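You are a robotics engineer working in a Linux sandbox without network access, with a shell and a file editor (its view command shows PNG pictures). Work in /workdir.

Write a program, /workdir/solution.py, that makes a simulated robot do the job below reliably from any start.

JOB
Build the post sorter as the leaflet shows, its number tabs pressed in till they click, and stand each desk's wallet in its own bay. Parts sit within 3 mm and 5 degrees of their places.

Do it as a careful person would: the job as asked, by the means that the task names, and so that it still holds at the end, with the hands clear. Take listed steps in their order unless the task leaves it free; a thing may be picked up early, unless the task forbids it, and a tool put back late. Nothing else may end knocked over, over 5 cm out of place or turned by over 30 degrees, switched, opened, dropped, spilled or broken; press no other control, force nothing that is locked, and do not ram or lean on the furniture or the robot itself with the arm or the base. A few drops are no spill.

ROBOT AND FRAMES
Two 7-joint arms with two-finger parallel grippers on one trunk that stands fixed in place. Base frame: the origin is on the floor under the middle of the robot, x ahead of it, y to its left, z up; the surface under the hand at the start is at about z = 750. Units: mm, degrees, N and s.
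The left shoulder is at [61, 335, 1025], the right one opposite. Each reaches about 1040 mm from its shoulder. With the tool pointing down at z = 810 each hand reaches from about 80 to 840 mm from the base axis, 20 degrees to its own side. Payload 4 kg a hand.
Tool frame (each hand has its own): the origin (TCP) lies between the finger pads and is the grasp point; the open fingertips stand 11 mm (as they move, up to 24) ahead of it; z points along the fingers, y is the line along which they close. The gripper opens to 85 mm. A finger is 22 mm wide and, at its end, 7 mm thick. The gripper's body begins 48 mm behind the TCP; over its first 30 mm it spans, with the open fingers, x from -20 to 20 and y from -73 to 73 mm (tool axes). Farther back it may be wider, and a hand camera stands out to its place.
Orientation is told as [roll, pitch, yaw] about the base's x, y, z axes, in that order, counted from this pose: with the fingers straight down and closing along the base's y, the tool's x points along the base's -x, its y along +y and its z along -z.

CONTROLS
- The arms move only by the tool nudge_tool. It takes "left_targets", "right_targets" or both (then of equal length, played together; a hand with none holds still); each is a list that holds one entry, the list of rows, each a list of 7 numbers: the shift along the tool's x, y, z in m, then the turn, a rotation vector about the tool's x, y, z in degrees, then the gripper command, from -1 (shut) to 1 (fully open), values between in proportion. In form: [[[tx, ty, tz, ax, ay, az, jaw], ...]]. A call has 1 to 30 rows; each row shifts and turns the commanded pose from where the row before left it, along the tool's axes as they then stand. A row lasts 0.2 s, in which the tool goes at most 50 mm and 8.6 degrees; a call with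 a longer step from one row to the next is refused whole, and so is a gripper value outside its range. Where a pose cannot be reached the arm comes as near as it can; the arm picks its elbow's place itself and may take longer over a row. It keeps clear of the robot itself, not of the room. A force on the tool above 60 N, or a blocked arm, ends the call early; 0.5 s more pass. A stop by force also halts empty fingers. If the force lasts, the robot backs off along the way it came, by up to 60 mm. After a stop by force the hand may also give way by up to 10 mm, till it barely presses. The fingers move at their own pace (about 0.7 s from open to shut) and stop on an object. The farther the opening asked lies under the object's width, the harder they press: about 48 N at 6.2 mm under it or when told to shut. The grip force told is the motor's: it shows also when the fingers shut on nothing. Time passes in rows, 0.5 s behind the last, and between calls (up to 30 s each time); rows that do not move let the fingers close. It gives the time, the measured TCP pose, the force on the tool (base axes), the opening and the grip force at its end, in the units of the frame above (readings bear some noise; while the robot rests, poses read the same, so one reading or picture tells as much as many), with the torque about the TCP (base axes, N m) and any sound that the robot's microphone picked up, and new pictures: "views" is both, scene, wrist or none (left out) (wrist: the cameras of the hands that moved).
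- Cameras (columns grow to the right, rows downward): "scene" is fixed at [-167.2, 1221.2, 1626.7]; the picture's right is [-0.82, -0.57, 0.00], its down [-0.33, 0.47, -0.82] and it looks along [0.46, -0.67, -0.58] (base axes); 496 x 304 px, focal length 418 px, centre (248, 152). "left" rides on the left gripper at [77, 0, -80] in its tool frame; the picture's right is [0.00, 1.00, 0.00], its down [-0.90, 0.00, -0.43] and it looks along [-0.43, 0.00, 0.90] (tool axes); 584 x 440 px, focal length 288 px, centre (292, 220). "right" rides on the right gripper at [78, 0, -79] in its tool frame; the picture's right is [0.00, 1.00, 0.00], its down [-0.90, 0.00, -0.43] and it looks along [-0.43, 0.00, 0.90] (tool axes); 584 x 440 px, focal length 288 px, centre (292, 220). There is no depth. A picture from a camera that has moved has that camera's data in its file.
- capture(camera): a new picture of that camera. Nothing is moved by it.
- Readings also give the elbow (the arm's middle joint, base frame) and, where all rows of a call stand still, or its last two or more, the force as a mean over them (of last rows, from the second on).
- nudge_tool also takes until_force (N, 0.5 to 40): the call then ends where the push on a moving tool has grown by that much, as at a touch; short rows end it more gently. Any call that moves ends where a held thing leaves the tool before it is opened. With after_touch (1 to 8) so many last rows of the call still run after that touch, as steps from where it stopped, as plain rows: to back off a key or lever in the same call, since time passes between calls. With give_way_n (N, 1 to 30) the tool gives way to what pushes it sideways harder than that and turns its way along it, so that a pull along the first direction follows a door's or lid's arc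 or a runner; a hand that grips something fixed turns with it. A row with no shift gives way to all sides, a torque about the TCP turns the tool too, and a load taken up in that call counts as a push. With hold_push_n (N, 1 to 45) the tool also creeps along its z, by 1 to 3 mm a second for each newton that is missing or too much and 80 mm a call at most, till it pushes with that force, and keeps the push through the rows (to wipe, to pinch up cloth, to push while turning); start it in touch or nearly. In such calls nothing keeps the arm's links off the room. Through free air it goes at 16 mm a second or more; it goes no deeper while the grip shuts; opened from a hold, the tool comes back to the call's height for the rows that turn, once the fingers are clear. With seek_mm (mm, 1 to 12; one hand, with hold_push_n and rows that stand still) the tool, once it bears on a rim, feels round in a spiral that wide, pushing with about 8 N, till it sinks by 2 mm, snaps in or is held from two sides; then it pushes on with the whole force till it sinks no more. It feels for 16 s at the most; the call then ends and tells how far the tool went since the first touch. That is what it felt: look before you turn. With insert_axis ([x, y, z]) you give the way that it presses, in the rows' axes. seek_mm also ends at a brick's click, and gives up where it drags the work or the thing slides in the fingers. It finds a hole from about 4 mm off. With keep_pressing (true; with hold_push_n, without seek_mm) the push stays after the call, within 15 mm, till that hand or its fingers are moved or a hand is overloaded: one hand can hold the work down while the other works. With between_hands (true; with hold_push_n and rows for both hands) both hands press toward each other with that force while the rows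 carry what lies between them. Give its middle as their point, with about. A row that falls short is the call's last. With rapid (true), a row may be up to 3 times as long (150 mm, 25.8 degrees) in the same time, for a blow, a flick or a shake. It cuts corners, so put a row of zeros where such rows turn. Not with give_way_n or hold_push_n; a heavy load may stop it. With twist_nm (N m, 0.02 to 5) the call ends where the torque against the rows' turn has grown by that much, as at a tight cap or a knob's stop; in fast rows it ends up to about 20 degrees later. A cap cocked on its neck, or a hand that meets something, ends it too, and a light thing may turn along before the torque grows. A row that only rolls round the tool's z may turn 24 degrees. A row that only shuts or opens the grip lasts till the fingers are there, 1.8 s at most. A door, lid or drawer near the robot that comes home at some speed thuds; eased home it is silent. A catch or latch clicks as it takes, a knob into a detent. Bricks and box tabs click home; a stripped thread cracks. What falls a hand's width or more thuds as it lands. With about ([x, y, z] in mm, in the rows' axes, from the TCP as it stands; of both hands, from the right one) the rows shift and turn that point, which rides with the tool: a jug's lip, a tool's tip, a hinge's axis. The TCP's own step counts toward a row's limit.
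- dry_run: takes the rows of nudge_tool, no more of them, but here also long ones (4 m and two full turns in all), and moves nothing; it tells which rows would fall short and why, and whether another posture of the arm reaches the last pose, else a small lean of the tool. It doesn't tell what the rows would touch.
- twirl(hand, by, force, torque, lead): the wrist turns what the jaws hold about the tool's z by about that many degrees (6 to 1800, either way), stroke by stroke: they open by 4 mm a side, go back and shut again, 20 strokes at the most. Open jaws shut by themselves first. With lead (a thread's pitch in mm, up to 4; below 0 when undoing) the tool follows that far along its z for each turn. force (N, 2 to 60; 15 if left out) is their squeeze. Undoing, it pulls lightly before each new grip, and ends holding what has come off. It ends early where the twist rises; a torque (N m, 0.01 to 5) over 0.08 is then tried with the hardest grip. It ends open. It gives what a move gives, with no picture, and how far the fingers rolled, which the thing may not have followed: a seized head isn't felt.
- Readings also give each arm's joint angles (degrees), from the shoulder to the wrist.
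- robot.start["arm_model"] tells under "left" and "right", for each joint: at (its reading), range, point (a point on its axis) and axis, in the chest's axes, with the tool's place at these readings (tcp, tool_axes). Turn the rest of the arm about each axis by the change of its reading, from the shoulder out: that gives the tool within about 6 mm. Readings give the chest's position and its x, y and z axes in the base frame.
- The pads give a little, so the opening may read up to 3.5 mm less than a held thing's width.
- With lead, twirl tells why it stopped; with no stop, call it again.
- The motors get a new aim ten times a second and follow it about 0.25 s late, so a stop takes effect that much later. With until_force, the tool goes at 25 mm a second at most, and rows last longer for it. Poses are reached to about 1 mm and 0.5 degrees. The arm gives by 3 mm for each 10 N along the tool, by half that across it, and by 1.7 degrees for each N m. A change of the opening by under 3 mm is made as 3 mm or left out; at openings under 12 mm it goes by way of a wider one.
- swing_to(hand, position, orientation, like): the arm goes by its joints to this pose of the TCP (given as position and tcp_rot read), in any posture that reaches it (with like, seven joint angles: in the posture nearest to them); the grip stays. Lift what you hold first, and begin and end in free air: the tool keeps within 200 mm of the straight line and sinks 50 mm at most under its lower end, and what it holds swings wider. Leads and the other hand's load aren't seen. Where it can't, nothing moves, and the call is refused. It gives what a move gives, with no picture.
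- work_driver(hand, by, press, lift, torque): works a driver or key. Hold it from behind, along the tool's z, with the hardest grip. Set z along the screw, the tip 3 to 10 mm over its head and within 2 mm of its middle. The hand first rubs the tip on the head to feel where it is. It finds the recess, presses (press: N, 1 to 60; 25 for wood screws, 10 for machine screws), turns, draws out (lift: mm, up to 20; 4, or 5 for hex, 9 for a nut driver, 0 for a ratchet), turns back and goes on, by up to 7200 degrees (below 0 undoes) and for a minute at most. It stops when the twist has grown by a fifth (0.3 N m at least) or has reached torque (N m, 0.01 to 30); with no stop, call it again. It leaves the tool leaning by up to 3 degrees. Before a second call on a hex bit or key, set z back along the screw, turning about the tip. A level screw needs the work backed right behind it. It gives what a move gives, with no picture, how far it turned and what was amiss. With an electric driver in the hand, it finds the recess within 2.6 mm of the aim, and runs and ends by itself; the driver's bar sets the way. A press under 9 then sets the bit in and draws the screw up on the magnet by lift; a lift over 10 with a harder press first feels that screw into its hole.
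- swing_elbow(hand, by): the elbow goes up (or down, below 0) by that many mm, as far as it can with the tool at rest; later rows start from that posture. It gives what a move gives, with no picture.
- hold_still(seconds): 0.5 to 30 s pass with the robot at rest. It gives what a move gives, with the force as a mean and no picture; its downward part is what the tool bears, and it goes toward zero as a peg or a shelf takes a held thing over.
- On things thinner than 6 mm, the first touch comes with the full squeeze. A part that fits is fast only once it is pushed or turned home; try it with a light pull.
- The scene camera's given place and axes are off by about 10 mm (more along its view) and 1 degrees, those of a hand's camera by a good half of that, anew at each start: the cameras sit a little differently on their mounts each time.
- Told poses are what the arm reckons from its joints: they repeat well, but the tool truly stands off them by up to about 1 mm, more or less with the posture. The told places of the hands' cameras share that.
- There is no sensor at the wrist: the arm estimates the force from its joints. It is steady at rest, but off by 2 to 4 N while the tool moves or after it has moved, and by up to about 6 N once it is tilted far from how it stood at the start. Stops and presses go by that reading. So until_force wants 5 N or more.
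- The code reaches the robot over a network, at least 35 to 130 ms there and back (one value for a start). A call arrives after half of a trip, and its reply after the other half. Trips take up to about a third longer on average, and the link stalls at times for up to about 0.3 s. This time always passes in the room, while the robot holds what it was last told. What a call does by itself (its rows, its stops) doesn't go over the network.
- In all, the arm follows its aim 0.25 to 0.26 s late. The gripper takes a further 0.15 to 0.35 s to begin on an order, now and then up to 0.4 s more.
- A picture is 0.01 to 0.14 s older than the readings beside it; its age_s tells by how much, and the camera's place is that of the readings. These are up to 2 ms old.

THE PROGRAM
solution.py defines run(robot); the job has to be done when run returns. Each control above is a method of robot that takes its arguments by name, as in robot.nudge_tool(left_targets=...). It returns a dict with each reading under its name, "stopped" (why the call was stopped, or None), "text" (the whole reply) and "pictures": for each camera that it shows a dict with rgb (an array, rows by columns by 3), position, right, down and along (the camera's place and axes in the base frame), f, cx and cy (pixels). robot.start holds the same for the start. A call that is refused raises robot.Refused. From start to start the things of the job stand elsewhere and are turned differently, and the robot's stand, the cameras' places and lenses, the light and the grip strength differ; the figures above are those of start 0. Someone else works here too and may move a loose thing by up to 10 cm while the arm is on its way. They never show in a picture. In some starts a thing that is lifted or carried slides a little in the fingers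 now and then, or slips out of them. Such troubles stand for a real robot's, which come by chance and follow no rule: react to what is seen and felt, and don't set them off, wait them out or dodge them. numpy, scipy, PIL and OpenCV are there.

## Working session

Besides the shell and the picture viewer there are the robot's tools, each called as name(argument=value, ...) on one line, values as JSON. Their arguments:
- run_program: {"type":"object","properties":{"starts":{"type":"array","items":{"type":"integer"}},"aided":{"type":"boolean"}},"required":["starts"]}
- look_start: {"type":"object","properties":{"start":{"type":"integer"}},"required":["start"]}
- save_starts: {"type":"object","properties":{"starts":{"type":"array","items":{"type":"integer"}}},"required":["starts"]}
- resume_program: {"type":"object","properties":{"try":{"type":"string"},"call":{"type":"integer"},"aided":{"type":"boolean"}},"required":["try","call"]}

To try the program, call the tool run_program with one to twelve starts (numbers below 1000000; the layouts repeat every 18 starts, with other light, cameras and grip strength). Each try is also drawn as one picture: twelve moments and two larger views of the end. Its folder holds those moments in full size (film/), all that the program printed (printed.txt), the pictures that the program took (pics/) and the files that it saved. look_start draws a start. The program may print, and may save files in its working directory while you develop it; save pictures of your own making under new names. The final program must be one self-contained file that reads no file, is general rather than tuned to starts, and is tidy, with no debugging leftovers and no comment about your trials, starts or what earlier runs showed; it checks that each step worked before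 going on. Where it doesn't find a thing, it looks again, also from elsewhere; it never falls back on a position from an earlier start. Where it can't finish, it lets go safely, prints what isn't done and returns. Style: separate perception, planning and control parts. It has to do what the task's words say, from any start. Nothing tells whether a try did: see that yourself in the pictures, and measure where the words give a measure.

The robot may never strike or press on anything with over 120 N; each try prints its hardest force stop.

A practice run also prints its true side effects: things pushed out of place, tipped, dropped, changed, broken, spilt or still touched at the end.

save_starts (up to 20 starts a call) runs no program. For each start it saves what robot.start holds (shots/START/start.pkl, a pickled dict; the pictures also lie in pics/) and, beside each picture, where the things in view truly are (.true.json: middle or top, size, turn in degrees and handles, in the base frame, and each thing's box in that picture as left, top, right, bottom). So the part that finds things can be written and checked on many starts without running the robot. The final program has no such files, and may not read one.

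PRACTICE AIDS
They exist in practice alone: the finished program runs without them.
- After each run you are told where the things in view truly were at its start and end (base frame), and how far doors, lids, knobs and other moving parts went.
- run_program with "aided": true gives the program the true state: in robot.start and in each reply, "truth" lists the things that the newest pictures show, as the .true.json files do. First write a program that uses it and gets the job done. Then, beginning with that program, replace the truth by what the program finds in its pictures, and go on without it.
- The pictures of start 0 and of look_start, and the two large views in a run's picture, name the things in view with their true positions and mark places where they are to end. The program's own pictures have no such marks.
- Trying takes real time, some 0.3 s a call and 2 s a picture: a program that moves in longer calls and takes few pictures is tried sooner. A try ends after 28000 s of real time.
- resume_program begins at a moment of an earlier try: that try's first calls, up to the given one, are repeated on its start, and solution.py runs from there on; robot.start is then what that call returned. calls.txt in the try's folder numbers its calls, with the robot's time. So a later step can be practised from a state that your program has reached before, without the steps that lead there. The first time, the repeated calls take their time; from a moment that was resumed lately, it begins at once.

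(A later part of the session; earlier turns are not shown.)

```bash
cd /workdir && wc -l src/* dev/*.py
```

```text
   122 src/00_head.py
   193 src/10_shapes.py
   266 src/20_perception.py
   141 src/22_tabs.py
    87 src/30_kinematics.py
   212 src/32_planning.py
   235 src/40_control.py
   177 src/45_scout.py
   142 src/50_job.py
    19 dev/d1.py
    23 dev/d2.py
    26 dev/d3.py
    16 dev/d4.py
    13 dev/d5.py
    14 dev/dump.py
    71 dev/ef.py
    75 dev/fake.py
    84 dev/kit0.py
    10 dev/m1.py
    14 dev/mont.py
    17 dev/plan2d.py
    35 dev/r.py
  1591 dev/sol.py
    59 dev/t.py
    10 dev/t1.py
    18 dev/t10.py
    31 dev/t11.py
    29 dev/t12.py
    30 dev/t13.py
    30 dev/t13b.py
    10 dev/t14.py
    10 dev/t15.py
    14 dev/t16.py
     8 dev/t17.py
     6 dev/t18.py
     8 dev/t19.py
    14 dev/t2.py
    14 dev/t20.py
    15 dev/t3.py
    50 dev/t4.py
    40 dev/t5.py
    14 dev/t6.py
    20 dev/t7.py
    13 dev/t8.py
    13 dev/t9.py
    18 dev/tile.py
    47 dev/wrap.py
    33 dev/x_survey.py
  4137 total
```

```bash
cd /workdir && cat src/00_head.py src/10_shapes.py
```

```text
"""Builds the post sorter as its leaflet shows and stands the wallets in their bays.

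The left hand does the work with its own camera; the right hand is parked.
Parts of this file: geometry, the things' shapes, perception, planning, control, the job.
Units are mm, degrees and N. A pose is a 4 x 4 matrix.
"""
import copy
import itertools
from dataclasses import dataclass

import cv2
import numpy as np
from scipy import ndimage
from scipy.optimize import least_squares, linear_sum_assignment
from scipy.spatial.transform import Rotation


class Trouble(Exception):
    """A step did not work out."""


# ======================================================================================
# Geometry
# ======================================================================================

def shift(x=0.0, y=0.0, z=0.0):
    pose = np.eye(4)
    pose[:3, 3] = x, y, z
    return pose


def turn(x=0.0, y=0.0, z=0.0):
    """The turn by a rotation vector."""
    pose = np.eye(4)
    pose[:3, :3] = cv2.Rodrigues(np.radians([x, y, z]))[0]
    return pose


def place(x, y, z, yaw):
    return shift(x, y, z) @ turn(z=yaw)


def nudge(step):
    """The pose for six numbers: a shift and a rotation vector."""
    return shift(*step[:3]) @ turn(*step[3:6])


def step_of(pose):
    """The six numbers of a pose: the inverse of nudge."""
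    return np.r_[pose[:3, 3], Rotation.from_matrix(pose[:3, :3]).as_rotvec(degrees=True)]


def inverse(pose):
    back = np.eye(4)
    back[:3, :3] = pose[:3, :3].T
    back[:3, 3] = -pose[:3, :3].T @ pose[:3, 3]
    return back


def apply(pose, points):
    return np.asarray(points, float) @ pose[:3, :3].T + pose[:3, 3]


def wrap(angle, period=360.0):
    return (angle + period / 2) % period - period / 2


def yaw_of(pose):
    """The twist of a pose about the vertical."""
    return np.degrees(np.arctan2(pose[1, 0] - pose[0, 1], pose[0, 0] + pose[1, 1]))


def distance(a, b):
    return float(np.linalg.norm(a[:3, 3] - b[:3, 3]))


def angle_between(a, b):
    return float(np.linalg.norm(step_of(inverse(a) @ b)[3:]))


def at_height(pose, z):
    return shift(z=z - pose[2, 3]) @ pose


DOWN = np.diag([-1.0, 1.0, -1.0, 1.0])  # the tool with its fingers straight down
CORNERS = np.array(list(itertools.product((-1, 1), repeat=3)))


@dataclass
class Box:
    pose: np.ndarray
    half: np.ndarray

    @staticmethod
    def spanning(x, y, z):
        low, high = np.sort([x, y, z], axis=1).T.astype(float)
        return Box(shift(*(low + high) / 2), (high - low) / 2)

    def moved(self, pose):
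        return Box(pose @ self.pose, self.half)

    def grown(self, by):
        return Box(self.pose, self.half + by)

    def gap_to(self, points):
        """Signed distance of points from the box."""
        out = np.abs(apply(inverse(self.pose), points)) - self.half
        return np.linalg.norm(np.maximum(out, 0), axis=-1) + np.minimum(out.max(-1), 0)

    def hides(self, eye, points):
        """Which points lie behind the box as seen from eye."""
        back = inverse(self.pose)
        start = apply(back, eye)
        ray = apply(back, points) - start
        ray[np.abs(ray) < 1e-9] = 1e-9
        a, b = (-self.half - start) / ray, (self.half - start) / ray
        enter, leave = np.minimum(a, b).max(-1), np.maximum(a, b).min(-1)
        return (enter < leave) & (enter < 1) & (leave > 0)


def moved(boxes, pose):
    return [box.moved(pose) for box in boxes]
# ======================================================================================
# The things' shapes, and their places on the base as the leaflet shows them
# ======================================================================================

TABLE = 750.0
DESKS = ("red", "orange", "yellow", "green", "blue", "purple")  # 007 to 012, left to right
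PITCH = 42.0  # from bay to bay
DECK = 19.5  # the base's upper face above the table


class Shape:
    """A solid made of boxes, and samples of the edges that show in a picture.

    An outline is (corners, sign): with sign 1 the picture is darker to the left of the way
    along the corners, as seen from above; with 0 that is not known.
    """

    def __init__(self, boxes, outlines, spacing=4.0):
        self.boxes, self.outlines = boxes, outlines
        points, tangents, signs = [], [], []
        for corners, sign in outlines:
            for a, b in itertools.pairwise(np.array(corners, float)):
                length = np.linalg.norm(b - a)
                end = min(1.5 / length, 0.35)
                for share in np.linspace(end, 1 - end, max(3, round(length / spacing))):
                    points.append(a + share * (b - a))
                    tangents.append((b - a) / length)
                    signs.append(sign)
        self.points, self.tangents, self.signs = map(np.array, (points, tangents, signs))
        ways = np.abs(self.tangents.reshape(-1, 3)).argmax(1)
        self.weights = np.bincount(ways)[ways] ** -0.7  # the few edges across a long thing count more

    @staticmethod
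    def joined(parts):
        """One shape from pairs of a shape and its pose."""
        boxes = [box for shape, pose in parts for box in moved(shape.boxes, pose)]
        return Shape(boxes, [(apply(pose, corners), sign)
                             for shape, pose in parts for corners, sign in shape.outlines])


def rectangle(x, y, z, sign=0):
    corners = [(x[0], y[0]), (x[1], y[0]), (x[1], y[1]), (x[0], y[1]), (x[0], y[0])]
    return [(*corner, z) for corner in corners], sign


def around(middle, size):
    return middle - size / 2, middle + size / 2


def box_outlines(x, y, z):
    posts = [([(a, b, z[0]), (a, b, z[1])], 0) for a in x for b in y]
    return [rectangle(x, y, z[0]), rectangle(x, y, z[1]), *posts]


def block(x, y, z, spacing=4.0):
    return Shape([Box.spanning(x, y, z)], box_outlines(x, y, z), spacing)


def base_shape():
    """Origin on the table under its middle, x to the right, y to the back."""
    x, y, lip, stops = around(0, 280), around(0, 246), around(-80, 5.3), around(93.6, 4.3)
    boxes = [Box.spanning(x, y, (0, DECK)), Box.spanning(x, lip, (0, 31.6))]
    outlines = [rectangle(x, y, DECK), rectangle(x, lip, 31.6)]
    for k in range(-3, 4):
        outlines.append(rectangle(around(k * PITCH, 6.4 if abs(k) == 3 else 4.3), (-51, 69), DECK, 1))
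    for k in np.arange(6) - 2.5:
        outlines.append(rectangle(around(k * PITCH, 24.4), around(-108, 10.5), DECK, 1))
        outlines.append(rectangle(around(k * PITCH, 27), stops, 31.6))
        boxes.append(Box.spanning(around(k * PITCH, 27), stops, (0, 31.6)))
    return Shape(boxes, outlines)


def plate_shape(thickness):
    """Origin on the top edge, halfway along the plate; y to the high end."""
    x = around(0, thickness)
    runs = [((-96.5, -45.6), (-41, 0), (76.5, 0)), ((77, -8), (90, -8)), ((90.4, 0), (96.3, 0))]
    outlines = [([(side, y, z) for y, z in run], 0) for side in x for run in runs]
    outlines += [([(x[0], y, z), (x[1], y, z)], 0) for y, z in (*runs[0], *runs[2])]
    slope = Box.spanning(x, (-71.8, 0), (-36, 0)).moved(shift(0, -41, 0) @ turn(x=39.4))
    boxes = [Box.spanning(x, (-41, 76.3), (-94, 0)), Box.spanning(x, (76.3, 96.5), (-94, -8)),
             Box.spanning(x, (-96.5, -41), (-94, -45.6)), Box.spanning(x, (90.4, 96.5), (-8, 0)),
             Box.spanning(x, (-71.5, 47.5), (-109, -94)), slope]
    return Shape(boxes, outlines)


def rail_shape():
    """Origin in the middle of the top face, which is brighter than the shadows beside it."""
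    x, y, z = around(0, 276), around(0, 12), (-26, 0)
    sides = [([(138 * way, -6 * way, 0), (-138 * way, -6 * way, 0)], 1) for way in (-1, 1)]
    ends = [([(end, -6, 0), (end, 6, 0), (end, 6, -26), (end, -6, -26), (end, -6, 0)], 0) for end in x]
    return Shape([Box.spanning(x, y, z)], sides + ends)


def stand_shape():
    """The wooden stand for the tabs; origin on the table under its middle."""
    x, y = around(0, 200), around(0, 84)
    holes = [rectangle(around(a, 25.6), around(b, 11.6), STAND_TOP, 1) for a, b in STAND_HOLES]
    return Shape([Box.spanning(x, y, (0, STAND_TOP))], [rectangle(x, y, STAND_TOP), *holes])


def desk_shape():
    """The desk's front right corner: x to the back along the gap to the next desk."""
    edges = [([(0, -150, 0), (0, -4, 0), (140, -4, 0)], 1), ([(140, 4, 0), (0, 4, 0), (0, 200, 0)], 1)]
    return Shape([Box.spanning((148, 800), (-6, 6), (0, 200))], edges)  # the box is the partition


def tab_shape():
    """Origin in the middle of the head, x along its width, y through its faces, z up."""
    head = Box.spanning(around(0, 34), around(0, 14), around(0, 21))
    tongue = Box.spanning(around(0, 23.6), around(0, 9.6), (-20.5, 0))
    return Shape([head, tongue], [])


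STAND_TOP = 13.0
STAND_HOLES = [(x, y) for x in (-66, 0, 66) for y in (-24, 24)]
BASE, STAND, DESK, TAB = base_shape(), stand_shape(), desk_shape(), tab_shape()
DIVIDER, END_WALL = plate_shape(4), plate_shape(6)
RAIL = rail_shape()
WALLET = block(around(0, 14), around(0, 161.5), (-114, 0))  # origin in the middle of the top face
PLATE_RACK = block(around(0, 230), around(-6, 180), (0, 17.7))
WALLET_RACK = block(around(0, 236), around(0, 184), (0, 30))
PLATE_SEATS = [shift(33 * k, 0, 113) for k in range(-3, 4)]  # in their rack
WALLET_SEATS = [shift(38 * k, 0, 118) for k in np.arange(6) - 2.5]

END_WALLS = {f"{side} end wall": shift(PITCH * k, 21, 114.7) for side, k in (("left", -3), ("right", 3))}
DIVIDERS = {f"divider {k + 3}": shift(PITCH * k, 21, 114.7) for k in range(-2, 3)}
RAIL_PLACE = shift(0, 104.4, 124.7)
SOCKETS = {desk: shift(PITCH * (k - 2.5), -108, DECK + 10.5) for k, desk in enumerate(DESKS)}
BAYS = {desk: shift(PITCH * (k - 2.5), 7, DECK + 114) for k, desk in enumerate(DESKS)}


def fingertip(width):
    """How far the fingertips stand ahead of the tool's origin at an opening."""
    return float(np.interp(width, (0, 20, 45, 65, 85), (24.3, 24, 22, 18, 11)))


def fingers(width):
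    """The fingers and their links as boxes in the tool's frame, for an opening."""
    half, tip = width / 2, fingertip(width)
    knuckle = np.interp(width, (0, 45, 85), (63, 69, 75))
    boxes = []
    for side in (-1, 1):
        for x, y, z in ((11, (half, half + 6.5), (tip - 7, tip)),
                        (11, (half, half + 13), (tip - 38, tip - 7)),
                        (13.5, (half, min(half + 34, knuckle)), (tip - 58, tip - 38)),
                        (13.5, (half, min(half + 50, knuckle)), (tip - 72, tip - 58)),
                        (13.5, (half, knuckle), (-90, tip - 72)),
                        (20, (half / 2, half + 24), (-90, tip - 50))):
            boxes.append(Box.spanning((-x, x), (side * y[0], side * y[1]), z))
    return boxes


PALM = [Box.spanning((-38, 38), (-45, 45), (-140, -85)),
        Box.spanning((-57, 98), (-20, 20), (-120, -85)),  # with the camera
        Box.spanning((-46, 80), (-46, 46), (-170, -140)),
        Box.spanning((-46, 46), (-46, 46), (-350, -170))]  # the wrist


@dataclass(eq=False)
class Thing:
    name: str
    shape: Shape
    pose: np.ndarray
    carrier: "Thing" = None  # what it stands in

    @property
    def boxes(self):
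        return moved(self.shape.boxes, self.pose)


class World:
    """Where the things are believed to be."""

    def __init__(self):
        self.things = {}

    def __getitem__(self, name):
        return self.things[name]

    def add(self, name, shape, pose, carrier=None):
        self.things[name] = Thing(name, shape, pose, carrier)
        return self.things[name]

    def boxes(self, *but):
        return [box for thing in self.things.values() if thing not in but for box in thing.boxes]

    def riders(self, carrier):
        return [thing for thing in self.things.values() if thing.carrier is carrier]

    def move(self, carrier, pose):
        for thing in self.riders(carrier):
            thing.pose = pose @ inverse(carrier.pose) @ thing.pose
        carrier.pose = pose
```

```bash
cd /workdir && cat src/30_kinematics.py src/32_planning.py
```

```text
# ======================================================================================
# Planning: the arm's joints and the tool's paths
# ======================================================================================

def line(start, goal, laps=0, mm=40.0, degrees=8.0):
    """Poses along the straight way, the yaw going round by so many extra laps."""
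    yaws = [yaw_of(pose @ DOWN) for pose in (start, goal)]
    leans = [step_of(turn(z=-yaw) @ pose @ DOWN)[3:] for yaw, pose in zip(yaws, (start, goal))]
    swing = wrap(yaws[1] - yaws[0]) + 360 * laps
    turning = abs(swing) + np.linalg.norm(leans[1] - leans[0])
    count = int(np.ceil(max(distance(start, goal) / mm, turning / degrees, 1e-6)))
    shares = np.arange(1, count + 1) / count
    if count > 3:  # start and end gently
        speeds = np.r_[0.35, 0.7, np.ones(count - 2), 0.7, 0.35]
        shares = np.cumsum(speeds) / speeds.sum()
    return [place(*(start[:3, 3] + s * (goal[:3, 3] - start[:3, 3])), yaws[0] + s * swing)
            @ turn(*(leans[0] + s * (leans[1] - leans[0]))) @ DOWN for s in shares]


class Kinematics:
    """Foretells how the joints will move along a path of the tool."""

    def __init__(self, start, side):
        model = start["arm_model"][side]
        chest = shift(*start["chest position"])
        self.rest = np.array(model["at"], float)
        self.limits = np.array(model["range"], float)
        self.limits[:4] = (-125, 125), (-40, 110), (-120, 120), (15, self.limits[3, 1])  # elbow up and bent
        self.points = apply(chest, model["point"])
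        self.axes = np.array(model["axis"], float)
        self.tool = chest @ shift(*model["tcp"])
        self.tool[:3, :3] = Rotation.from_matrix(np.array(model["tool_axes"]).T).as_matrix()
        self.shoulder = self.points[1]
        self.wrist = apply(inverse(self.tool), self.points[5])

    def within_reach(self, pose):
        return 245 < np.linalg.norm(apply(pose, self.wrist) - self.shoulder) < 725

    def forward(self, joints):
        """The tool's pose and its Jacobian (m and rad per rad)."""
        pose, points, axes = np.eye(4), [], []
        for point, axis, angle in zip(self.points, self.axes, joints - self.rest):
            points.append(apply(pose, point))
            axes.append(pose[:3, :3] @ axis)
            hinge = turn(*(axis * angle))
            hinge[:3, 3] = point - hinge[:3, :3] @ point
            pose = pose @ hinge
        pose = pose @ self.tool
        levers = (pose[:3, 3] - np.array(points)) / 1000
        return pose, np.c_[np.cross(axes, levers), axes].T

    def spare(self, joints):
        """How far each joint is from its limits, in degrees; the last needs only half the room."""
        return np.minimum(joints - self.limits[:, 0], self.limits[:, 1] - joints) * (1, 1, 1, 1, 1, 1, 2)

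    def follow(self, joints, path):
        """The joints at the path's end, and the least room to a limit that they approach on the way."""
        joints, room, at_first = np.array(joints, float), np.inf, self.spare(joints)
        for goal in path:
            for _ in range(8):
                pose, jacobian = self.forward(joints)
                spin = cv2.Rodrigues(goal[:3, :3] @ pose[:3, :3].T)[0].ravel()
                miss = np.r_[(goal[:3, 3] - pose[:3, 3]) / 1000, spin]
                if np.abs(miss).max() < 0.002:
                    break
                damped = jacobian @ jacobian.T + 1e-4 * np.eye(6)
                joints += np.degrees(jacobian.T @ np.linalg.solve(damped, miss))
            else:
                return joints, -np.inf
            spare = self.spare(joints)
            room = np.min(spare, initial=room, where=spare < at_first - 1)
        return joints, room

    def best_laps(self, joints, start, goal):
        """The way round to goal that leaves the joints the most room: laps, end joints, room."""
        best = None
        for laps in (0, -1, 1):
            path = line(start, goal, laps)
            if laps and len(path) > 56:
                continue
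            end, room = self.follow(joints, path[1::2] + path[-1:])
            worth = min(room, 15) - 2 * abs(laps)
            if best is None or worth > best[0]:
                best = worth, laps, end, room
            if worth >= 13:
                break
        return best[1:]
# ======================================================================================
# Planning: clearance, routes and grips
# ======================================================================================

FURNITURE = [Box.spanning((0, 1300), (-1000, 1400), (TABLE - 100, TABLE)),
             Box.spanning((-300, 40), (-500, 500), (TABLE, 1500)),  # the robot's mast and shoulders
             Box.spanning((-30, 130), (265, 405), (TABLE, 1100)),
             Box.spanning((-30, 130), (-405, -265), (TABLE, 1100))]
CROSSING_HEIGHTS = (830, 870, 930, 990, 1050)


def hand(width):
    """The hand's boxes, the bulky ones with some room to spare."""
    return fingers(width) + [box.grown(4) for box in PALM]


class Obstacles:
    def __init__(self, boxes):
        self.poses = np.array([box.pose for box in boxes + FURNITURE])
        self.halves = np.array([box.half for box in boxes + FURNITURE])

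    def clearance(self, boxes, path):
        """The least gap, up to 30 mm, that the boxes leave when carried along the path."""
        poses = (np.array(path)[:, None] @ np.array([box.pose for box in boxes])).reshape(-1, 4, 4)
        halves = np.tile([box.half for box in boxes], (len(path), 1))
        middles = np.einsum("nmi,mij->nmj", poses[:, None, :3, 3] - self.poses[:, :3, 3], self.poses[:, :3, :3])
        apart = np.linalg.norm(np.maximum(np.abs(middles) - self.halves, 0), axis=2)
        i, j = np.nonzero(apart < np.linalg.norm(halves, axis=1)[:, None] + 30)
        if not len(i):
            return 30.0
        # Separating axes, in each obstacle's frame: both boxes' own and their cross products.
        own = np.einsum("nij,nik->njk", poses[i, :3, :3], self.poses[j, :3, :3])
        fixed = np.broadcast_to(np.eye(3), own.shape)
        axes = np.concatenate([fixed, own, np.cross(fixed[:, :, None], own[:, None]).reshape(-1, 9, 3)], 1)
        lengths = np.linalg.norm(axes, axis=2)
        gaps = (np.abs(np.einsum("nak,nk->na", axes, middles[i, j]))
                - np.einsum("nak,nk->na", np.abs(axes), self.halves[j])
                - np.einsum("naj,nj->na", np.abs(np.einsum("nak,njk->naj", axes, own)), halves[i]))
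        gaps = np.where(lengths > 0.05, gaps / np.maximum(lengths, 0.05), -np.inf)
        return min(float(gaps.max(1).min()), 30.0)


def shaft(pose, height=140):
    """Poses straight above one, as the hand passes them on its way down."""
    return [shift(z=z) @ pose for z in range(0, height, 10)]


@dataclass
class Route:
    legs: list  # paths: up, across, down
    joints: np.ndarray  # at the end
    room: float  # the joints' least room to their limits


def plan_route(kinematics, joints, start, goal, solid, obstacles, lowest=0):
    """The lowest way up, across and down on which solid passes over the obstacles."""
    for height in (h for h in CROSSING_HEIGHTS if h >= lowest):
        first, second = (at_height(pose, max(height, pose[2, 3])) for pose in (start, goal))
        if height < CROSSING_HEIGHTS[-1] and obstacles.clearance(solid, [first, second]) < 14:
            continue
        up, down = (line(a, b) if distance(a, b) > 0.5 else [] for a, b in ((start, first), (second, goal)))
        raised, room_up = kinematics.follow(joints, up[1::2] + up[-1:])
        laps, over, room = kinematics.best_laps(raised, first, second)
        if obstacles.clearance(solid, line(first, second, laps, mm=14, degrees=6)) >= 14:
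            end, room_down = kinematics.follow(over, down[1::2] + down[-1:])
            return Route([up, line(first, second, laps), down], end, min(room_up, room, room_down))
    return Route([], joints, -np.inf)


@dataclass
class Carry:
    """A way to take a thing and to set it down."""
    grip: np.ndarray  # the tool in the thing's frame
    width: float  # of the thing between the fingers
    opening: float  # of the fingers as they come and leave
    goal: np.ndarray  # the thing, set down
    cost: float = 0.0
    squeeze: float = 8.0  # how much less than its width the fingers are told


def best_carry(arm, thing, carries, obstacles):
    """The cheapest of the carries, counting tight gaps and strained joints as costs; or None."""
    def gap_at(pose, carry):
        return min(obstacles.clearance(hand(carry.opening), shaft(pose)),
                   obstacles.clearance(hand(carry.width), [pose]))

    best, best_cost, picks = None, np.inf, {}
    for carry in sorted(carries, key=lambda carry: carry.cost):
        if carry.cost >= best_cost:
            break
        taking, leaving = thing.pose @ carry.grip, carry.goal @ carry.grip
        key = carry.grip.tobytes(), carry.opening
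        if not (arm.kinematics.within_reach(taking) and arm.kinematics.within_reach(leaving)):
            continue
        if key not in picks:
            gap = gap_at(taking, carry)
            picks[key] = gap, gap > 0 and plan_route(arm.kinematics, arm.joints, arm.aim, taking,
                                                     hand(carry.opening), obstacles)
        gap, there = picks[key]
        if not there or there.room < 2 or carry.cost + strain(gap, there.room) >= best_cost:
            continue
        gap = min(gap, gap_at(leaving, carry))
        if gap <= 0 or carry.cost + strain(gap, there.room) >= best_cost:
            continue
        solid = hand(carry.width) + moved(thing.shape.boxes, inverse(carry.grip))
        on = plan_route(arm.kinematics, there.joints, taking, leaving, solid, obstacles)
        cost = carry.cost + strain(gap, min(there.room, on.room))
        if on.room >= 2 and cost < best_cost:
            best, best_cost = carry, cost
    return best


def strain(gap, room):
    return 8 * max(2.5 - gap, 0) + max(18 - room, 0)


def grip_pose(tip, closing, tilt, width):
    """The tool with its fingertips' middle at tip, closing along a level direction, tilted about it."""
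    yaw = np.degrees(np.arctan2(closing[1], closing[0])) - 90
    return place(*tip, yaw) @ DOWN @ turn(y=tilt) @ shift(z=-fingertip(width))


def plate_carries(plate, goal):
    width = 2 * plate.shape.boxes[0].half[0]
    return [Carry(grip_pose((0, 0, -34), (way, 0), 0, width), width, width + 16, goal, cost)
            for way, cost in ((1, 0), (-1, 8))]  # the camera sees more of the plate from over its high end


def rail_carries(goal):
    return [Carry(grip_pose((x, 0, -18), (0, way), 0, 12), 12, 28, goal @ turn(z=flip), abs(x) / 10)
            for x in (-21, 21, -63, 63) for way in (-1, 1) for flip in (0, 180)]


def wallet_carries(goal):
    carries = []
    for way, flip, tilt, y in itertools.product((-1, 1), (0, 180), (0, -15, 15, -28, 28, -40, 40), (0, -35, 35)):
        depth = 23 - 9 * abs(np.sin(np.radians(tilt)))
        cost = abs(tilt) / 4 + abs(y) / 6 + flip / 60
        grip = grip_pose((0, y, -depth), (way, 0), tilt, 14)
        carries.append(Carry(grip, 14, 26, goal @ turn(z=flip), cost, squeeze=4))
    return carries


def is_upright(tab_pose):
    return tab_pose[2, 2] > 0.95


def tab_grips(pose, floor):
    """Grips on a resting tab: the tool in the tab's frame, the width held, a cost."""
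    for axis, width, centre in ((0, 34, 0), (1, 14, 0), (2, 31, -5)):
        if abs(pose[2, axis]) > 0.3:
            continue
        for way, tilt in itertools.product((-1, 1), (0, -12, 12, -24, 24, -35, 35, -45, 45, -55, 55)):
            lean = abs(np.sin(np.radians(tilt)))
            middle = apply(pose, (0, 0, centre))
            heading = grip_pose(middle, way * pose[:3, axis], tilt, width)[:2, 2]
            for raised in (0, 4):
                z = max(floor + 3 + 11 * lean, middle[2] - 6) + raised
                tool = grip_pose((*(middle[:2] + 9 * heading), z), way * pose[:3, axis], tilt, width)
                yield inverse(pose) @ tool, width, 2 * raised + (4 if axis == 2 else 0)


def tab_carries(tab, floor, stand, rest):
    """Ways to set a tab on the stand's top so that it rests as named."""
    turned, height, _ = RESTS[rest]
    carries = []
    for grip, width, cost in tab_grips(tab.pose, floor):
        for x, yaw in itertools.product((-33, 33), range(0, 360, 30)):
            goal = stand.pose @ place(x, 0, STAND_TOP + height, yaw) @ turned
            tool = goal @ grip
            if tool[2, 2] < -0.55 and abs(tool[2, 1]) < 0.1:
                turning = angle_between(tab.pose, goal) / 60
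                carries += [Carry(grip, width, width + spare, goal, cost + turning + (12 - spare))
                            for spare in (12, 7)]
    return carries


def socket_carries(goal):
    """Ways to take an upright tab by its faces and to put it in its socket."""
    return [Carry(grip_pose((0, 0, -depth), (0, way), 0, 14), 14, 14 + spare, goal @ turn(z=flip),
                  (6 - depth) + (12 - spare))
            for way in (-1, 1) for flip in (0, 180) for depth in (6, 1, -3) for spare in (12, 8)]


def viewing_pose(eye, target, yaw):
    """The tool's pose with its camera at eye, so that target shows clear of the fingers."""
    lean = np.eye(4)
    lean[:3, :3] = Rotation.align_vectors([np.subtract(target, eye)], [(0, 0, -1)])[0].as_matrix()
    return shift(*eye) @ lean @ turn(z=yaw) @ DOWN @ turn(y=12) @ shift(-77, 0, 80)


def eyes_above(arm, target, heights):
    """Places for the camera over a point, the most direct first."""
    inward = (arm.kinematics.shoulder - target) * (1, 1, 0)
    inward /= np.linalg.norm(inward)
    return [target + height * (back * inward + (0, 0, 1))
            for height in heights for back in (0, 0.2, -0.2, 0.45, 0.8)]


def plan_view(arm, target, eyes, yaw, blockers, obstacles):
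    """A route to a pose from which the camera sees target, from the first of the eyes that will do."""
    rim = target + 20 * CORNERS * (1, 1, 0)
    for hidden, eye in itertools.product((0, 0.6, 1), eyes):
        if np.any([box.hides(eye, rim) for box in blockers + FURNITURE], axis=0).mean() > hidden:
            continue
        for step in (0, 45, -45, 90, -90, 135, -135, 180):
            pose = viewing_pose(eye, target, yaw + step)
            if arm.kinematics.within_reach(pose) and obstacles.clearance(arm.solid, shaft(pose)) > 12:
                route = plan_route(arm.kinematics, arm.joints, arm.aim, pose, arm.solid, obstacles)
                if route.room > 8:
                    return route
    return None
```

```bash
cd /workdir && cat src/40_control.py src/45_scout.py
```

```text
# ======================================================================================
# Control
# ======================================================================================

PARKED = np.array([-44, 18, 0, 75, 0, 87, 0])  # joint angles: high up, at the arm's own side


class Arm:
    """One arm: keeps track of the commanded pose and turns poses into rows."""

    def __init__(self, robot, side):
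        self.robot, self.side = robot, side
        self.kinematics = Kinematics(robot.start, side)
        self.reading = robot.start
        self.aim = self.pose
        self.moves = 1  # how many readings the aim has been checked against
        self.jaw = 1.0
        self.mount = np.eye(4)  # from the camera's told pose to its true one
        self.grey = np.ones(3)  # the base's colour in the camera

    def _read(self, name):
        return np.array(self.reading[f"{self.side}_{name}"], float)

    @property
    def pose(self):
        pose = shift(*self._read("position"))
        pose[:3, :3] = Rotation.from_euler("xyz", self._read("tcp_rot"), degrees=True).as_matrix()
        return pose @ DOWN

    @property
    def joints(self):
        return self._read("joint angles")

    @property
    def width(self):
        return float(self._read("width"))

    @property
    def is_gripping(self):
        return self.width > 1.5 and self._read("finger_force") > 8

    def _call(self, control, **arguments):
        try:
            self.reading = getattr(self.robot, control)(**arguments)
        except self.robot.Refused as refusal:
            raise Trouble(f"{control} was refused: {refusal}") from None
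        return self.reading["stopped"]

    def _rows(self, path):
        rows, last = [], self.aim
        for pose in path:
            step = step_of(inverse(last) @ pose)
            rows.append([*map(float, step[:3] / 1000), *map(float, step[3:]), self.jaw])
            last = pose
        return rows

    def play(self, path, **options):
        """Goes through the poses; returns why the move was stopped, or None."""
        for first in range(0, len(path), 30):
            part = path[first:first + 30]
            before = self.aim
            stopped = self._call("nudge_tool", **{f"{self.side}_targets": [self._rows(part)]}, **options)
            self.aim = part[-1]
            if stopped or "hold_push_n" in options:
                self.aim = self._aim_after_stop(before, part[-1])
                return stopped
        return None

    def _aim_after_stop(self, start, goal):
        """A stopped move leaves the aim on its line, as far along as the tool got."""
        way = goal[:3, 3] - start[:3, 3]
        along = (self.pose[:3, 3] - start[:3, 3]) @ way / max(way @ way, 1e-6)
        aim = shift(*(along * way)) @ start
        near = distance(aim, self.pose) < 3 and angle_between(aim, self.pose) < 1.5
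        return aim if near else shift(*(self.pose - aim)[:3, 3]) @ aim if angle_between(aim, self.pose) < 1.5 else self.pose

    def follow(self, legs):
        """Moves through free air along the paths, with a halt after each."""
        for path in filter(None, legs):
            stopped = self.play(path)
            if stopped or distance(self.pose, self.aim) > 6 or angle_between(self.pose, self.aim) > 3:
                self.aim = self.pose
                raise Trouble(f"the {self.side} arm did not get there: {stopped or 'out of reach'}")
            self.moves += 1
            error = step_of(inverse(self.aim) @ self.pose)
            self.aim = self.aim @ nudge(np.r_[0.5 * error[:3], error[3:] / min(self.moves, 25)])

    def move(self, goal, mm=40.0):
        """A straight move through free air."""
        self.follow([line(self.aim, goal, mm=mm)])

    def rise(self, by):
        self.move(shift(z=by) @ self.aim, mm=25)

    def feel(self, goal, force, mm=4.0):
        """A slow straight move that ends at a touch; tells whether there was one."""
        return self.play(line(self.aim, goal, mm=mm), until_force=force) is not None

    def swing(self, joints):
        """Goes by the joints into a posture."""
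        pose = self.kinematics.forward(joints)[0]
        turns = Rotation.from_matrix((pose @ DOWN)[:3, :3]).as_euler("xyz", degrees=True)
        self._call("swing_to", hand=self.side, position=pose[:3, 3].tolist(), orientation=turns.tolist(),
                   like=joints.tolist())
        self.aim, self.moves = self.pose, 1

    def grip(self, width):
        jaw = float(np.clip(2 * width / 85 - 1, -1, 1))
        if jaw != self.jaw:
            self.jaw = jaw
            self.play([self.aim])

    def look(self):
        """A picture from the hand's camera, with the arm at rest."""
        self.play([self.aim])
        picture = self.robot.capture(camera=self.side)["pictures"][self.side]
        return View(picture, self.pose, self.width, self.mount, self.grey)


class Hand(Arm):
    """An arm that finds its way among the things and carries them, while its partner is parked."""

    def __init__(self, robot, side, world):
        super().__init__(robot, side)
        self.world = world
        self.partner = None
        self.load = None  # the thing in the fingers
        self.hold = None  # the tool in its frame

    @property
    def solid(self):
        held = moved(self.load.shape.boxes, inverse(self.hold)) if self.load else []
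        return hand(self.width) + held

    @property
    def obstacles(self):
        return Obstacles(self.world.boxes(self.load))

    @property
    def is_parked(self):
        return np.abs(self.joints - PARKED).max() < 10

    def follow(self, legs):
        for path in legs:
            super().follow([path])
            self.check_load()

    def check_load(self):
        if self.load:
            self.load.pose = self.pose @ inverse(self.hold)
            if not self.is_gripping:
                lost, self.load = self.load, None
                raise Trouble(f"the {lost.name} slipped out of the fingers")

    def _route(self, goal, lowest=0):
        route = plan_route(self.kinematics, self.joints, self.aim, goal, self.solid, self.obstacles, lowest)
        if route.room < -5:
            raise Trouble(f"the {self.side} arm finds no way to {np.round(goal[:3, 3])}")
        return route

    def go(self, goal):
        """Goes up, over the things and down to goal."""
        route = self._route(goal)
        self.partner.park()
        self.follow(route.legs)

    def park(self):
        """Draws in, well above the things, and swings aside; this also undoes the elbow's drift."""
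        if not self.is_parked:
            shoulder = self.kinematics.shoulder
            outward = (self.aim[:3, 3] - shoulder) * (1, 1, 0)
            x, y, _ = shoulder + 440 * outward / np.linalg.norm(outward)
            self.follow(self._route(place(x, y, 1100, yaw_of(self.aim @ DOWN)) @ DOWN, lowest=930).legs)
            self.swing(PARKED)

    def choose(self, thing, carries):
        """The best of the carries, from the present posture or else from the parked one; or None."""
        obstacles = Obstacles(self.world.boxes(thing))
        carry = best_carry(self, thing, carries, obstacles)
        if carry is None and not self.is_parked:
            self.park()
            carry = best_carry(self, thing, carries, obstacles)
        return carry

    def look_from(self, eyes, target, subject=(), yaw=180):
        """A view of a point that belongs to the things named as subject."""
        route = plan_view(self, target, eyes, yaw, self.world.boxes(self.load, *subject), self.obstacles)
        if route is None and not self.is_parked:
            self.park()
            return self.look_from(eyes, target, subject, yaw)
        if route is None:
            raise Trouble(f"there is no way to look at {np.round(target)}")
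        self.partner.park()
        self.follow(route.legs)
        return self.look()

    def look_at(self, target, heights, subject=(), yaw=180):
        return self.look_from(eyes_above(self, target, heights), target, subject, yaw)

    def approach(self, thing, carry):
        """Goes to just above a thing, and looks at it."""
        self.grip(carry.opening)
        self.go(shift(z=50) @ thing.pose @ carry.grip)
        return self.look()

    def take(self, thing, carry):
        """From just above the thing: goes down round it and shuts the fingers."""
        goal, above = thing.pose @ carry.grip, self.aim[2, 3]
        if distance(at_height(goal, above), self.aim) > 1.5 or angle_between(goal, self.aim) > 2:
            self.move(at_height(goal, above))
        if self.feel(goal, 9):
            self.move(at_height(self.aim, above))
            raise Trouble(f"the fingers met something on their way to the {thing.name}")
        self.grip(carry.width - carry.squeeze)
        if not (self.is_gripping and -4 < self.width - carry.width < 2):
            self.grip(carry.opening)
            self.move(at_height(self.aim, above))
            raise Trouble(f"the fingers did not shut on the {thing.name}")
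        off = step_of(inverse(goal) @ self.pose) * (1, 0, 1, 0, 1, 0)  # the fingers centre what they shut on
        self.load, self.hold = thing, carry.grip @ nudge(off)

    def lower(self, goal, force, beyond=6.0):
        """Feels straight down with the load toward goal; returns how far above it the load stays."""
        tool = goal @ self.hold
        if distance(at_height(tool, self.aim[2, 3]), self.aim) > 0.3 or angle_between(tool, self.aim) > 0.2:
            self.move(at_height(tool, self.aim[2, 3]))
        self.feel(shift(z=-beyond) @ tool, force)
        self.check_load()
        return self.pose[2, 3] - tool[2, 3]

    def release(self, opening):
        """Lets go of the load and rises clear of it."""
        self.load = None
        self.grip(opening)
        self.rise(50)
# ======================================================================================
# Looking: where to take the cameras, and what the pictures say about the things
# ======================================================================================

SWEEP = [(415, 640), (585, 640), (575, 320), (635, 10), (425, -110), (415, 230)]
SECOND_SWEEP = [(350, 800), (640, 760), (680, 480), (700, 160), (620, -160), (300, -100), (300, 440)]
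TAB_SWEEP = list(itertools.product((300, 480, 660), (-190, 10, 210, 410)))


def position(thing):
    return thing.pose[:3, 3]


def filled(rack, shape, seats):
    return Shape.joined([(rack, np.eye(4)), *((shape, seat) for seat in seats)])


class Scout:
    """Takes the hands' cameras over the desk and keeps the world up to date."""

    def __init__(self, world, left, right):
        self.world, self.left, self.right = world, left, right
        self.views = []

    def survey(self):
        """Finds all the things of the job."""
        world = self.world
        self.sweep(SWEEP, 500, 180)
        pose, _ = self.find("base", BASE, TABLE, 180, free=(0, 1, 2, 5))
        world.add("base", BASE, pose)
        self.calibrate(self.left, self.views)
        self.find_plates()
        self.find_wallets()
        world.add("stand", STAND, self.find("stand", STAND, TABLE, 90)[0])
        world.add("desk", DESK, self.find("desk's corner", DESK, TABLE, 20,
                                          lambda pose: pose[1, 3] < position(world["stand"])[1])[0])
        world.add("rail", RAIL, self.find("rail", RAIL, TABLE + 26, 90, self.is_on_desk)[0])
        self.calibrate(self.right, [])
        for desk in DESKS:
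            if not any(self.note_tab(view, desk) for view in self.views[::-1]):
                self.search_tab(desk, position(world["stand"]))

    def is_on_desk(self, pose):
        return (apply(inverse(self.world["desk"].pose), pose[:3, 3])[:2] > 0).all()

    def sweep(self, spots, height, yaw):
        for x, y in spots:
            target = np.array([x, y, TABLE])
            eyes = [eye - (25, 0, 0) for eye in eyes_above(self.left, target, [height])]
            self.views.append(self.left.look_from(eyes, target, yaw=yaw))

    def calibrate(self, arm, views):
        """Learns from the bare base how the arm's camera sits and how it shows grey."""
        base = self.world["base"]
        views = [view for view in views if view.shows(apply(base.pose, BASE.points)).mean() > 0.4]
        for x, y, height, yaw in ((0, -50, 300, 100), (40, 0, 240, 180), (0, 50, 300, 260), (0, 0, 270, 320)):
            views.append(arm.look_at(position(base) + (x, y, DECK), [height, 360], [base], yaw))
        views = calibrate(views, base)
        if len(views) < 3:
            raise Trouble(f"the {arm.side} camera does not show the base clearly")
        deck = apply(base.pose, [(PITCH * (k - 2.5), y, DECK) for k in range(6) for y in (-30, 0, 30)])
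        arm.grey[:] = np.median([view.colour_at(deck) for view in views], axis=0)

    def find(self, name, shape, z, turning, allowed=lambda pose: True, free=FLAT):
        """Searches the pictures for a shape and looks closely at its likely places: its pose and the view."""
        blockers = self.world.boxes()
        middles = [box.pose[:3, 3] for box in shape.boxes]

        def possible(pose):
            return allowed(pose) and all(box.gap_to(apply(pose, middles)).min() > 0 for box in blockers)

        for spots in ([], SECOND_SWEEP):
            self.sweep(spots, 440, 215)
            for guess in discover(self.views, shape, z, turning, blockers, possible, free)[:3]:
                view = self.left.look_at(guess[:3, 3], [370, 430])
                self.views.append(view)
                pose, share = max((locate([view], shape, guess @ turn(z=flip), 45, 8, blockers, free)
                                   for flip in range(0, 2 * turning, 180)), key=lambda match: match[1])
                if share > 0.65:
                    return pose, view
        raise Trouble(f"the {name} was not found")

    def find_plates(self):
        pose, view = self.find("rack of walls", filled(PLATE_RACK, DIVIDER, PLATE_SEATS), TABLE, 180)
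        rack = self.world.add("rack of walls", PLATE_RACK, pose)
        seats = sorted(PLATE_SEATS, key=lambda seat: top_paint(view, pose @ seat)["navy"])
        for name, seat in zip(END_WALLS | DIVIDERS, seats):
            self.world.add(name, END_WALL if name in END_WALLS else DIVIDER, pose @ seat, rack)

    def find_wallets(self):
        pose, view = self.find("rack of wallets", filled(WALLET_RACK, WALLET, WALLET_SEATS), TABLE, 90)
        rack = self.world.add("rack of wallets", WALLET_RACK, pose)
        paints = [top_paint(view, pose @ seat) for seat in WALLET_SEATS]
        _, order = linear_sum_assignment([[paint[desk] for paint in paints] for desk in DESKS])
        for desk, k in zip(DESKS, order):
            self.world.add(f"{desk} wallet", WALLET, pose @ WALLET_SEATS[k], rack)

    def confirm(self, view, thing, enough=0.7):
        """Measures a thing in a view where it is expected; tells whether it is there."""
        blockers = self.world.boxes(thing)
        pose = fit([view], thing.shape, thing.pose, blockers)
        if support([view], thing.shape, pose, blockers) < enough:
            return False
        self.world.move(thing, pose)
        return True

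    def refind(self, thing):
        """Measures anew a thing that may have been moved, with all that stands in it."""
        group = [thing, *(rider for rider in self.world.riders(thing) if rider is not self.left.load)]
        shape = Shape.joined([(one.shape, inverse(thing.pose) @ one.pose) for one in group])
        for height, yaw in ((400, 180), (340, 120), (450, 240)):
            view = self.left.look_at(position(thing), [height, 370], group, yaw)
            pose, share = locate([view], shape, thing.pose, 130, 30, self.world.boxes(*group))
            if share > 0.65:
                self.world.move(thing, pose)
                return
        raise Trouble(f"the {thing.name} is no longer found")

    def measure_rail(self):
        """The rail's ends show well only from its sides."""
        rail = self.world["rail"]
        blockers, yaw = self.world.boxes(rail), 180 + wrap(yaw_of(rail.pose) - 90, 180)
        views = []
        for side in (1, -1):
            eyes = [apply(rail.pose, (0, side * out, 230)) for out in (115, 80, -140, -60)]
            views.append(self.left.look_from(eyes, position(rail), [rail], yaw))
        poses = [fit(views, RAIL, locate([view], RAIL, rail.pose, 30, 4, blockers)[0] @ shift(along), blockers)
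                 for view in views for along in (-6, 0, 6)]
        rail.pose = max(poses, key=lambda pose: support(views, RAIL, pose, blockers))
        if support(views, RAIL, rail.pose, blockers) < 0.75:
            raise Trouble("the rail is not where it was")

    def measure_hold(self, arm, view):
        """Sees how the load sits in the fingers, in which it may have slid."""
        load, view = arm.load, view.between_fingers()
        if load.shape is TAB:
            patch = Patch(view, paint_map(view, load.name.split()[0]), position(load), [])
            print("  in hand", fit_outline([patch], load.pose, (0, 1, 2), load.pose))
            return
        free = (1, 2, 5) if load.shape is RAIL else (0, 1, 2, 3, 5)
        guesses = [shift(z=-slid) @ load.pose for slid in (0, 5, 10, 15)]
        poses = [fit([view], load.shape, guess, (), free, guess, (8, 4, 2)) for guess in guesses]
        load.pose = max(poses, key=lambda pose: support([view], load.shape, pose) - distance(pose, load.pose) / 200)
        arm.hold = inverse(load.pose) @ view.tool

    def note_tab(self, view, desk):
        """Looks for a desk's tab anywhere in a view; tells whether it shows clearly."""
        overlap, pose = spot_tab(view, desk, self.world)
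        if overlap > 0.8:
            self.world.add(f"{desk} tab", TAB, pose)
        return overlap > 0.8

    def confirm_tab(self, view, desk):
        """Measures a tab in a close view where it is expected; tells whether it is there."""
        tab = self.world[f"{desk} tab"]
        sunk = is_upright(tab.pose) and position(tab)[2] < floor_under(position(tab), self.world) + 15
        patch = Patch(view, paint_map(view, desk), position(tab), hiders(self.world), sunk)
        pose, overlap = fit_outline([patch], tab.pose)
        if overlap < 0.8 or distance(pose, tab.pose) > 8:
            return False
        tab.pose = pose
        return True

    def search_tab(self, desk, last_seen):
        """Looks for a tab round where it was, then farther and farther off; notes its neighbours too."""
        spots = sorted(TAB_SWEEP, key=lambda spot: np.linalg.norm(spot - last_seen[:2]))
        low = [thing for thing in self.world.things.values() if thing.shape in (TAB, STAND, BASE)]
        for x, y in [last_seen[:2], *spots]:
            arm = self.right if y < -100 else self.left
            view = arm.look_at(np.array([x, y, TABLE + 15]), [270, 340], low)
            if self.note_tab(view, desk):
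                for other in DESKS:
                    tab = self.world.things.get(f"{other} tab")
                    if tab and not tab.carrier and not self.confirm_tab(view, other):
                        self.note_tab(view, other)
                return
        raise Trouble(f"the {desk} tab was not found")
```

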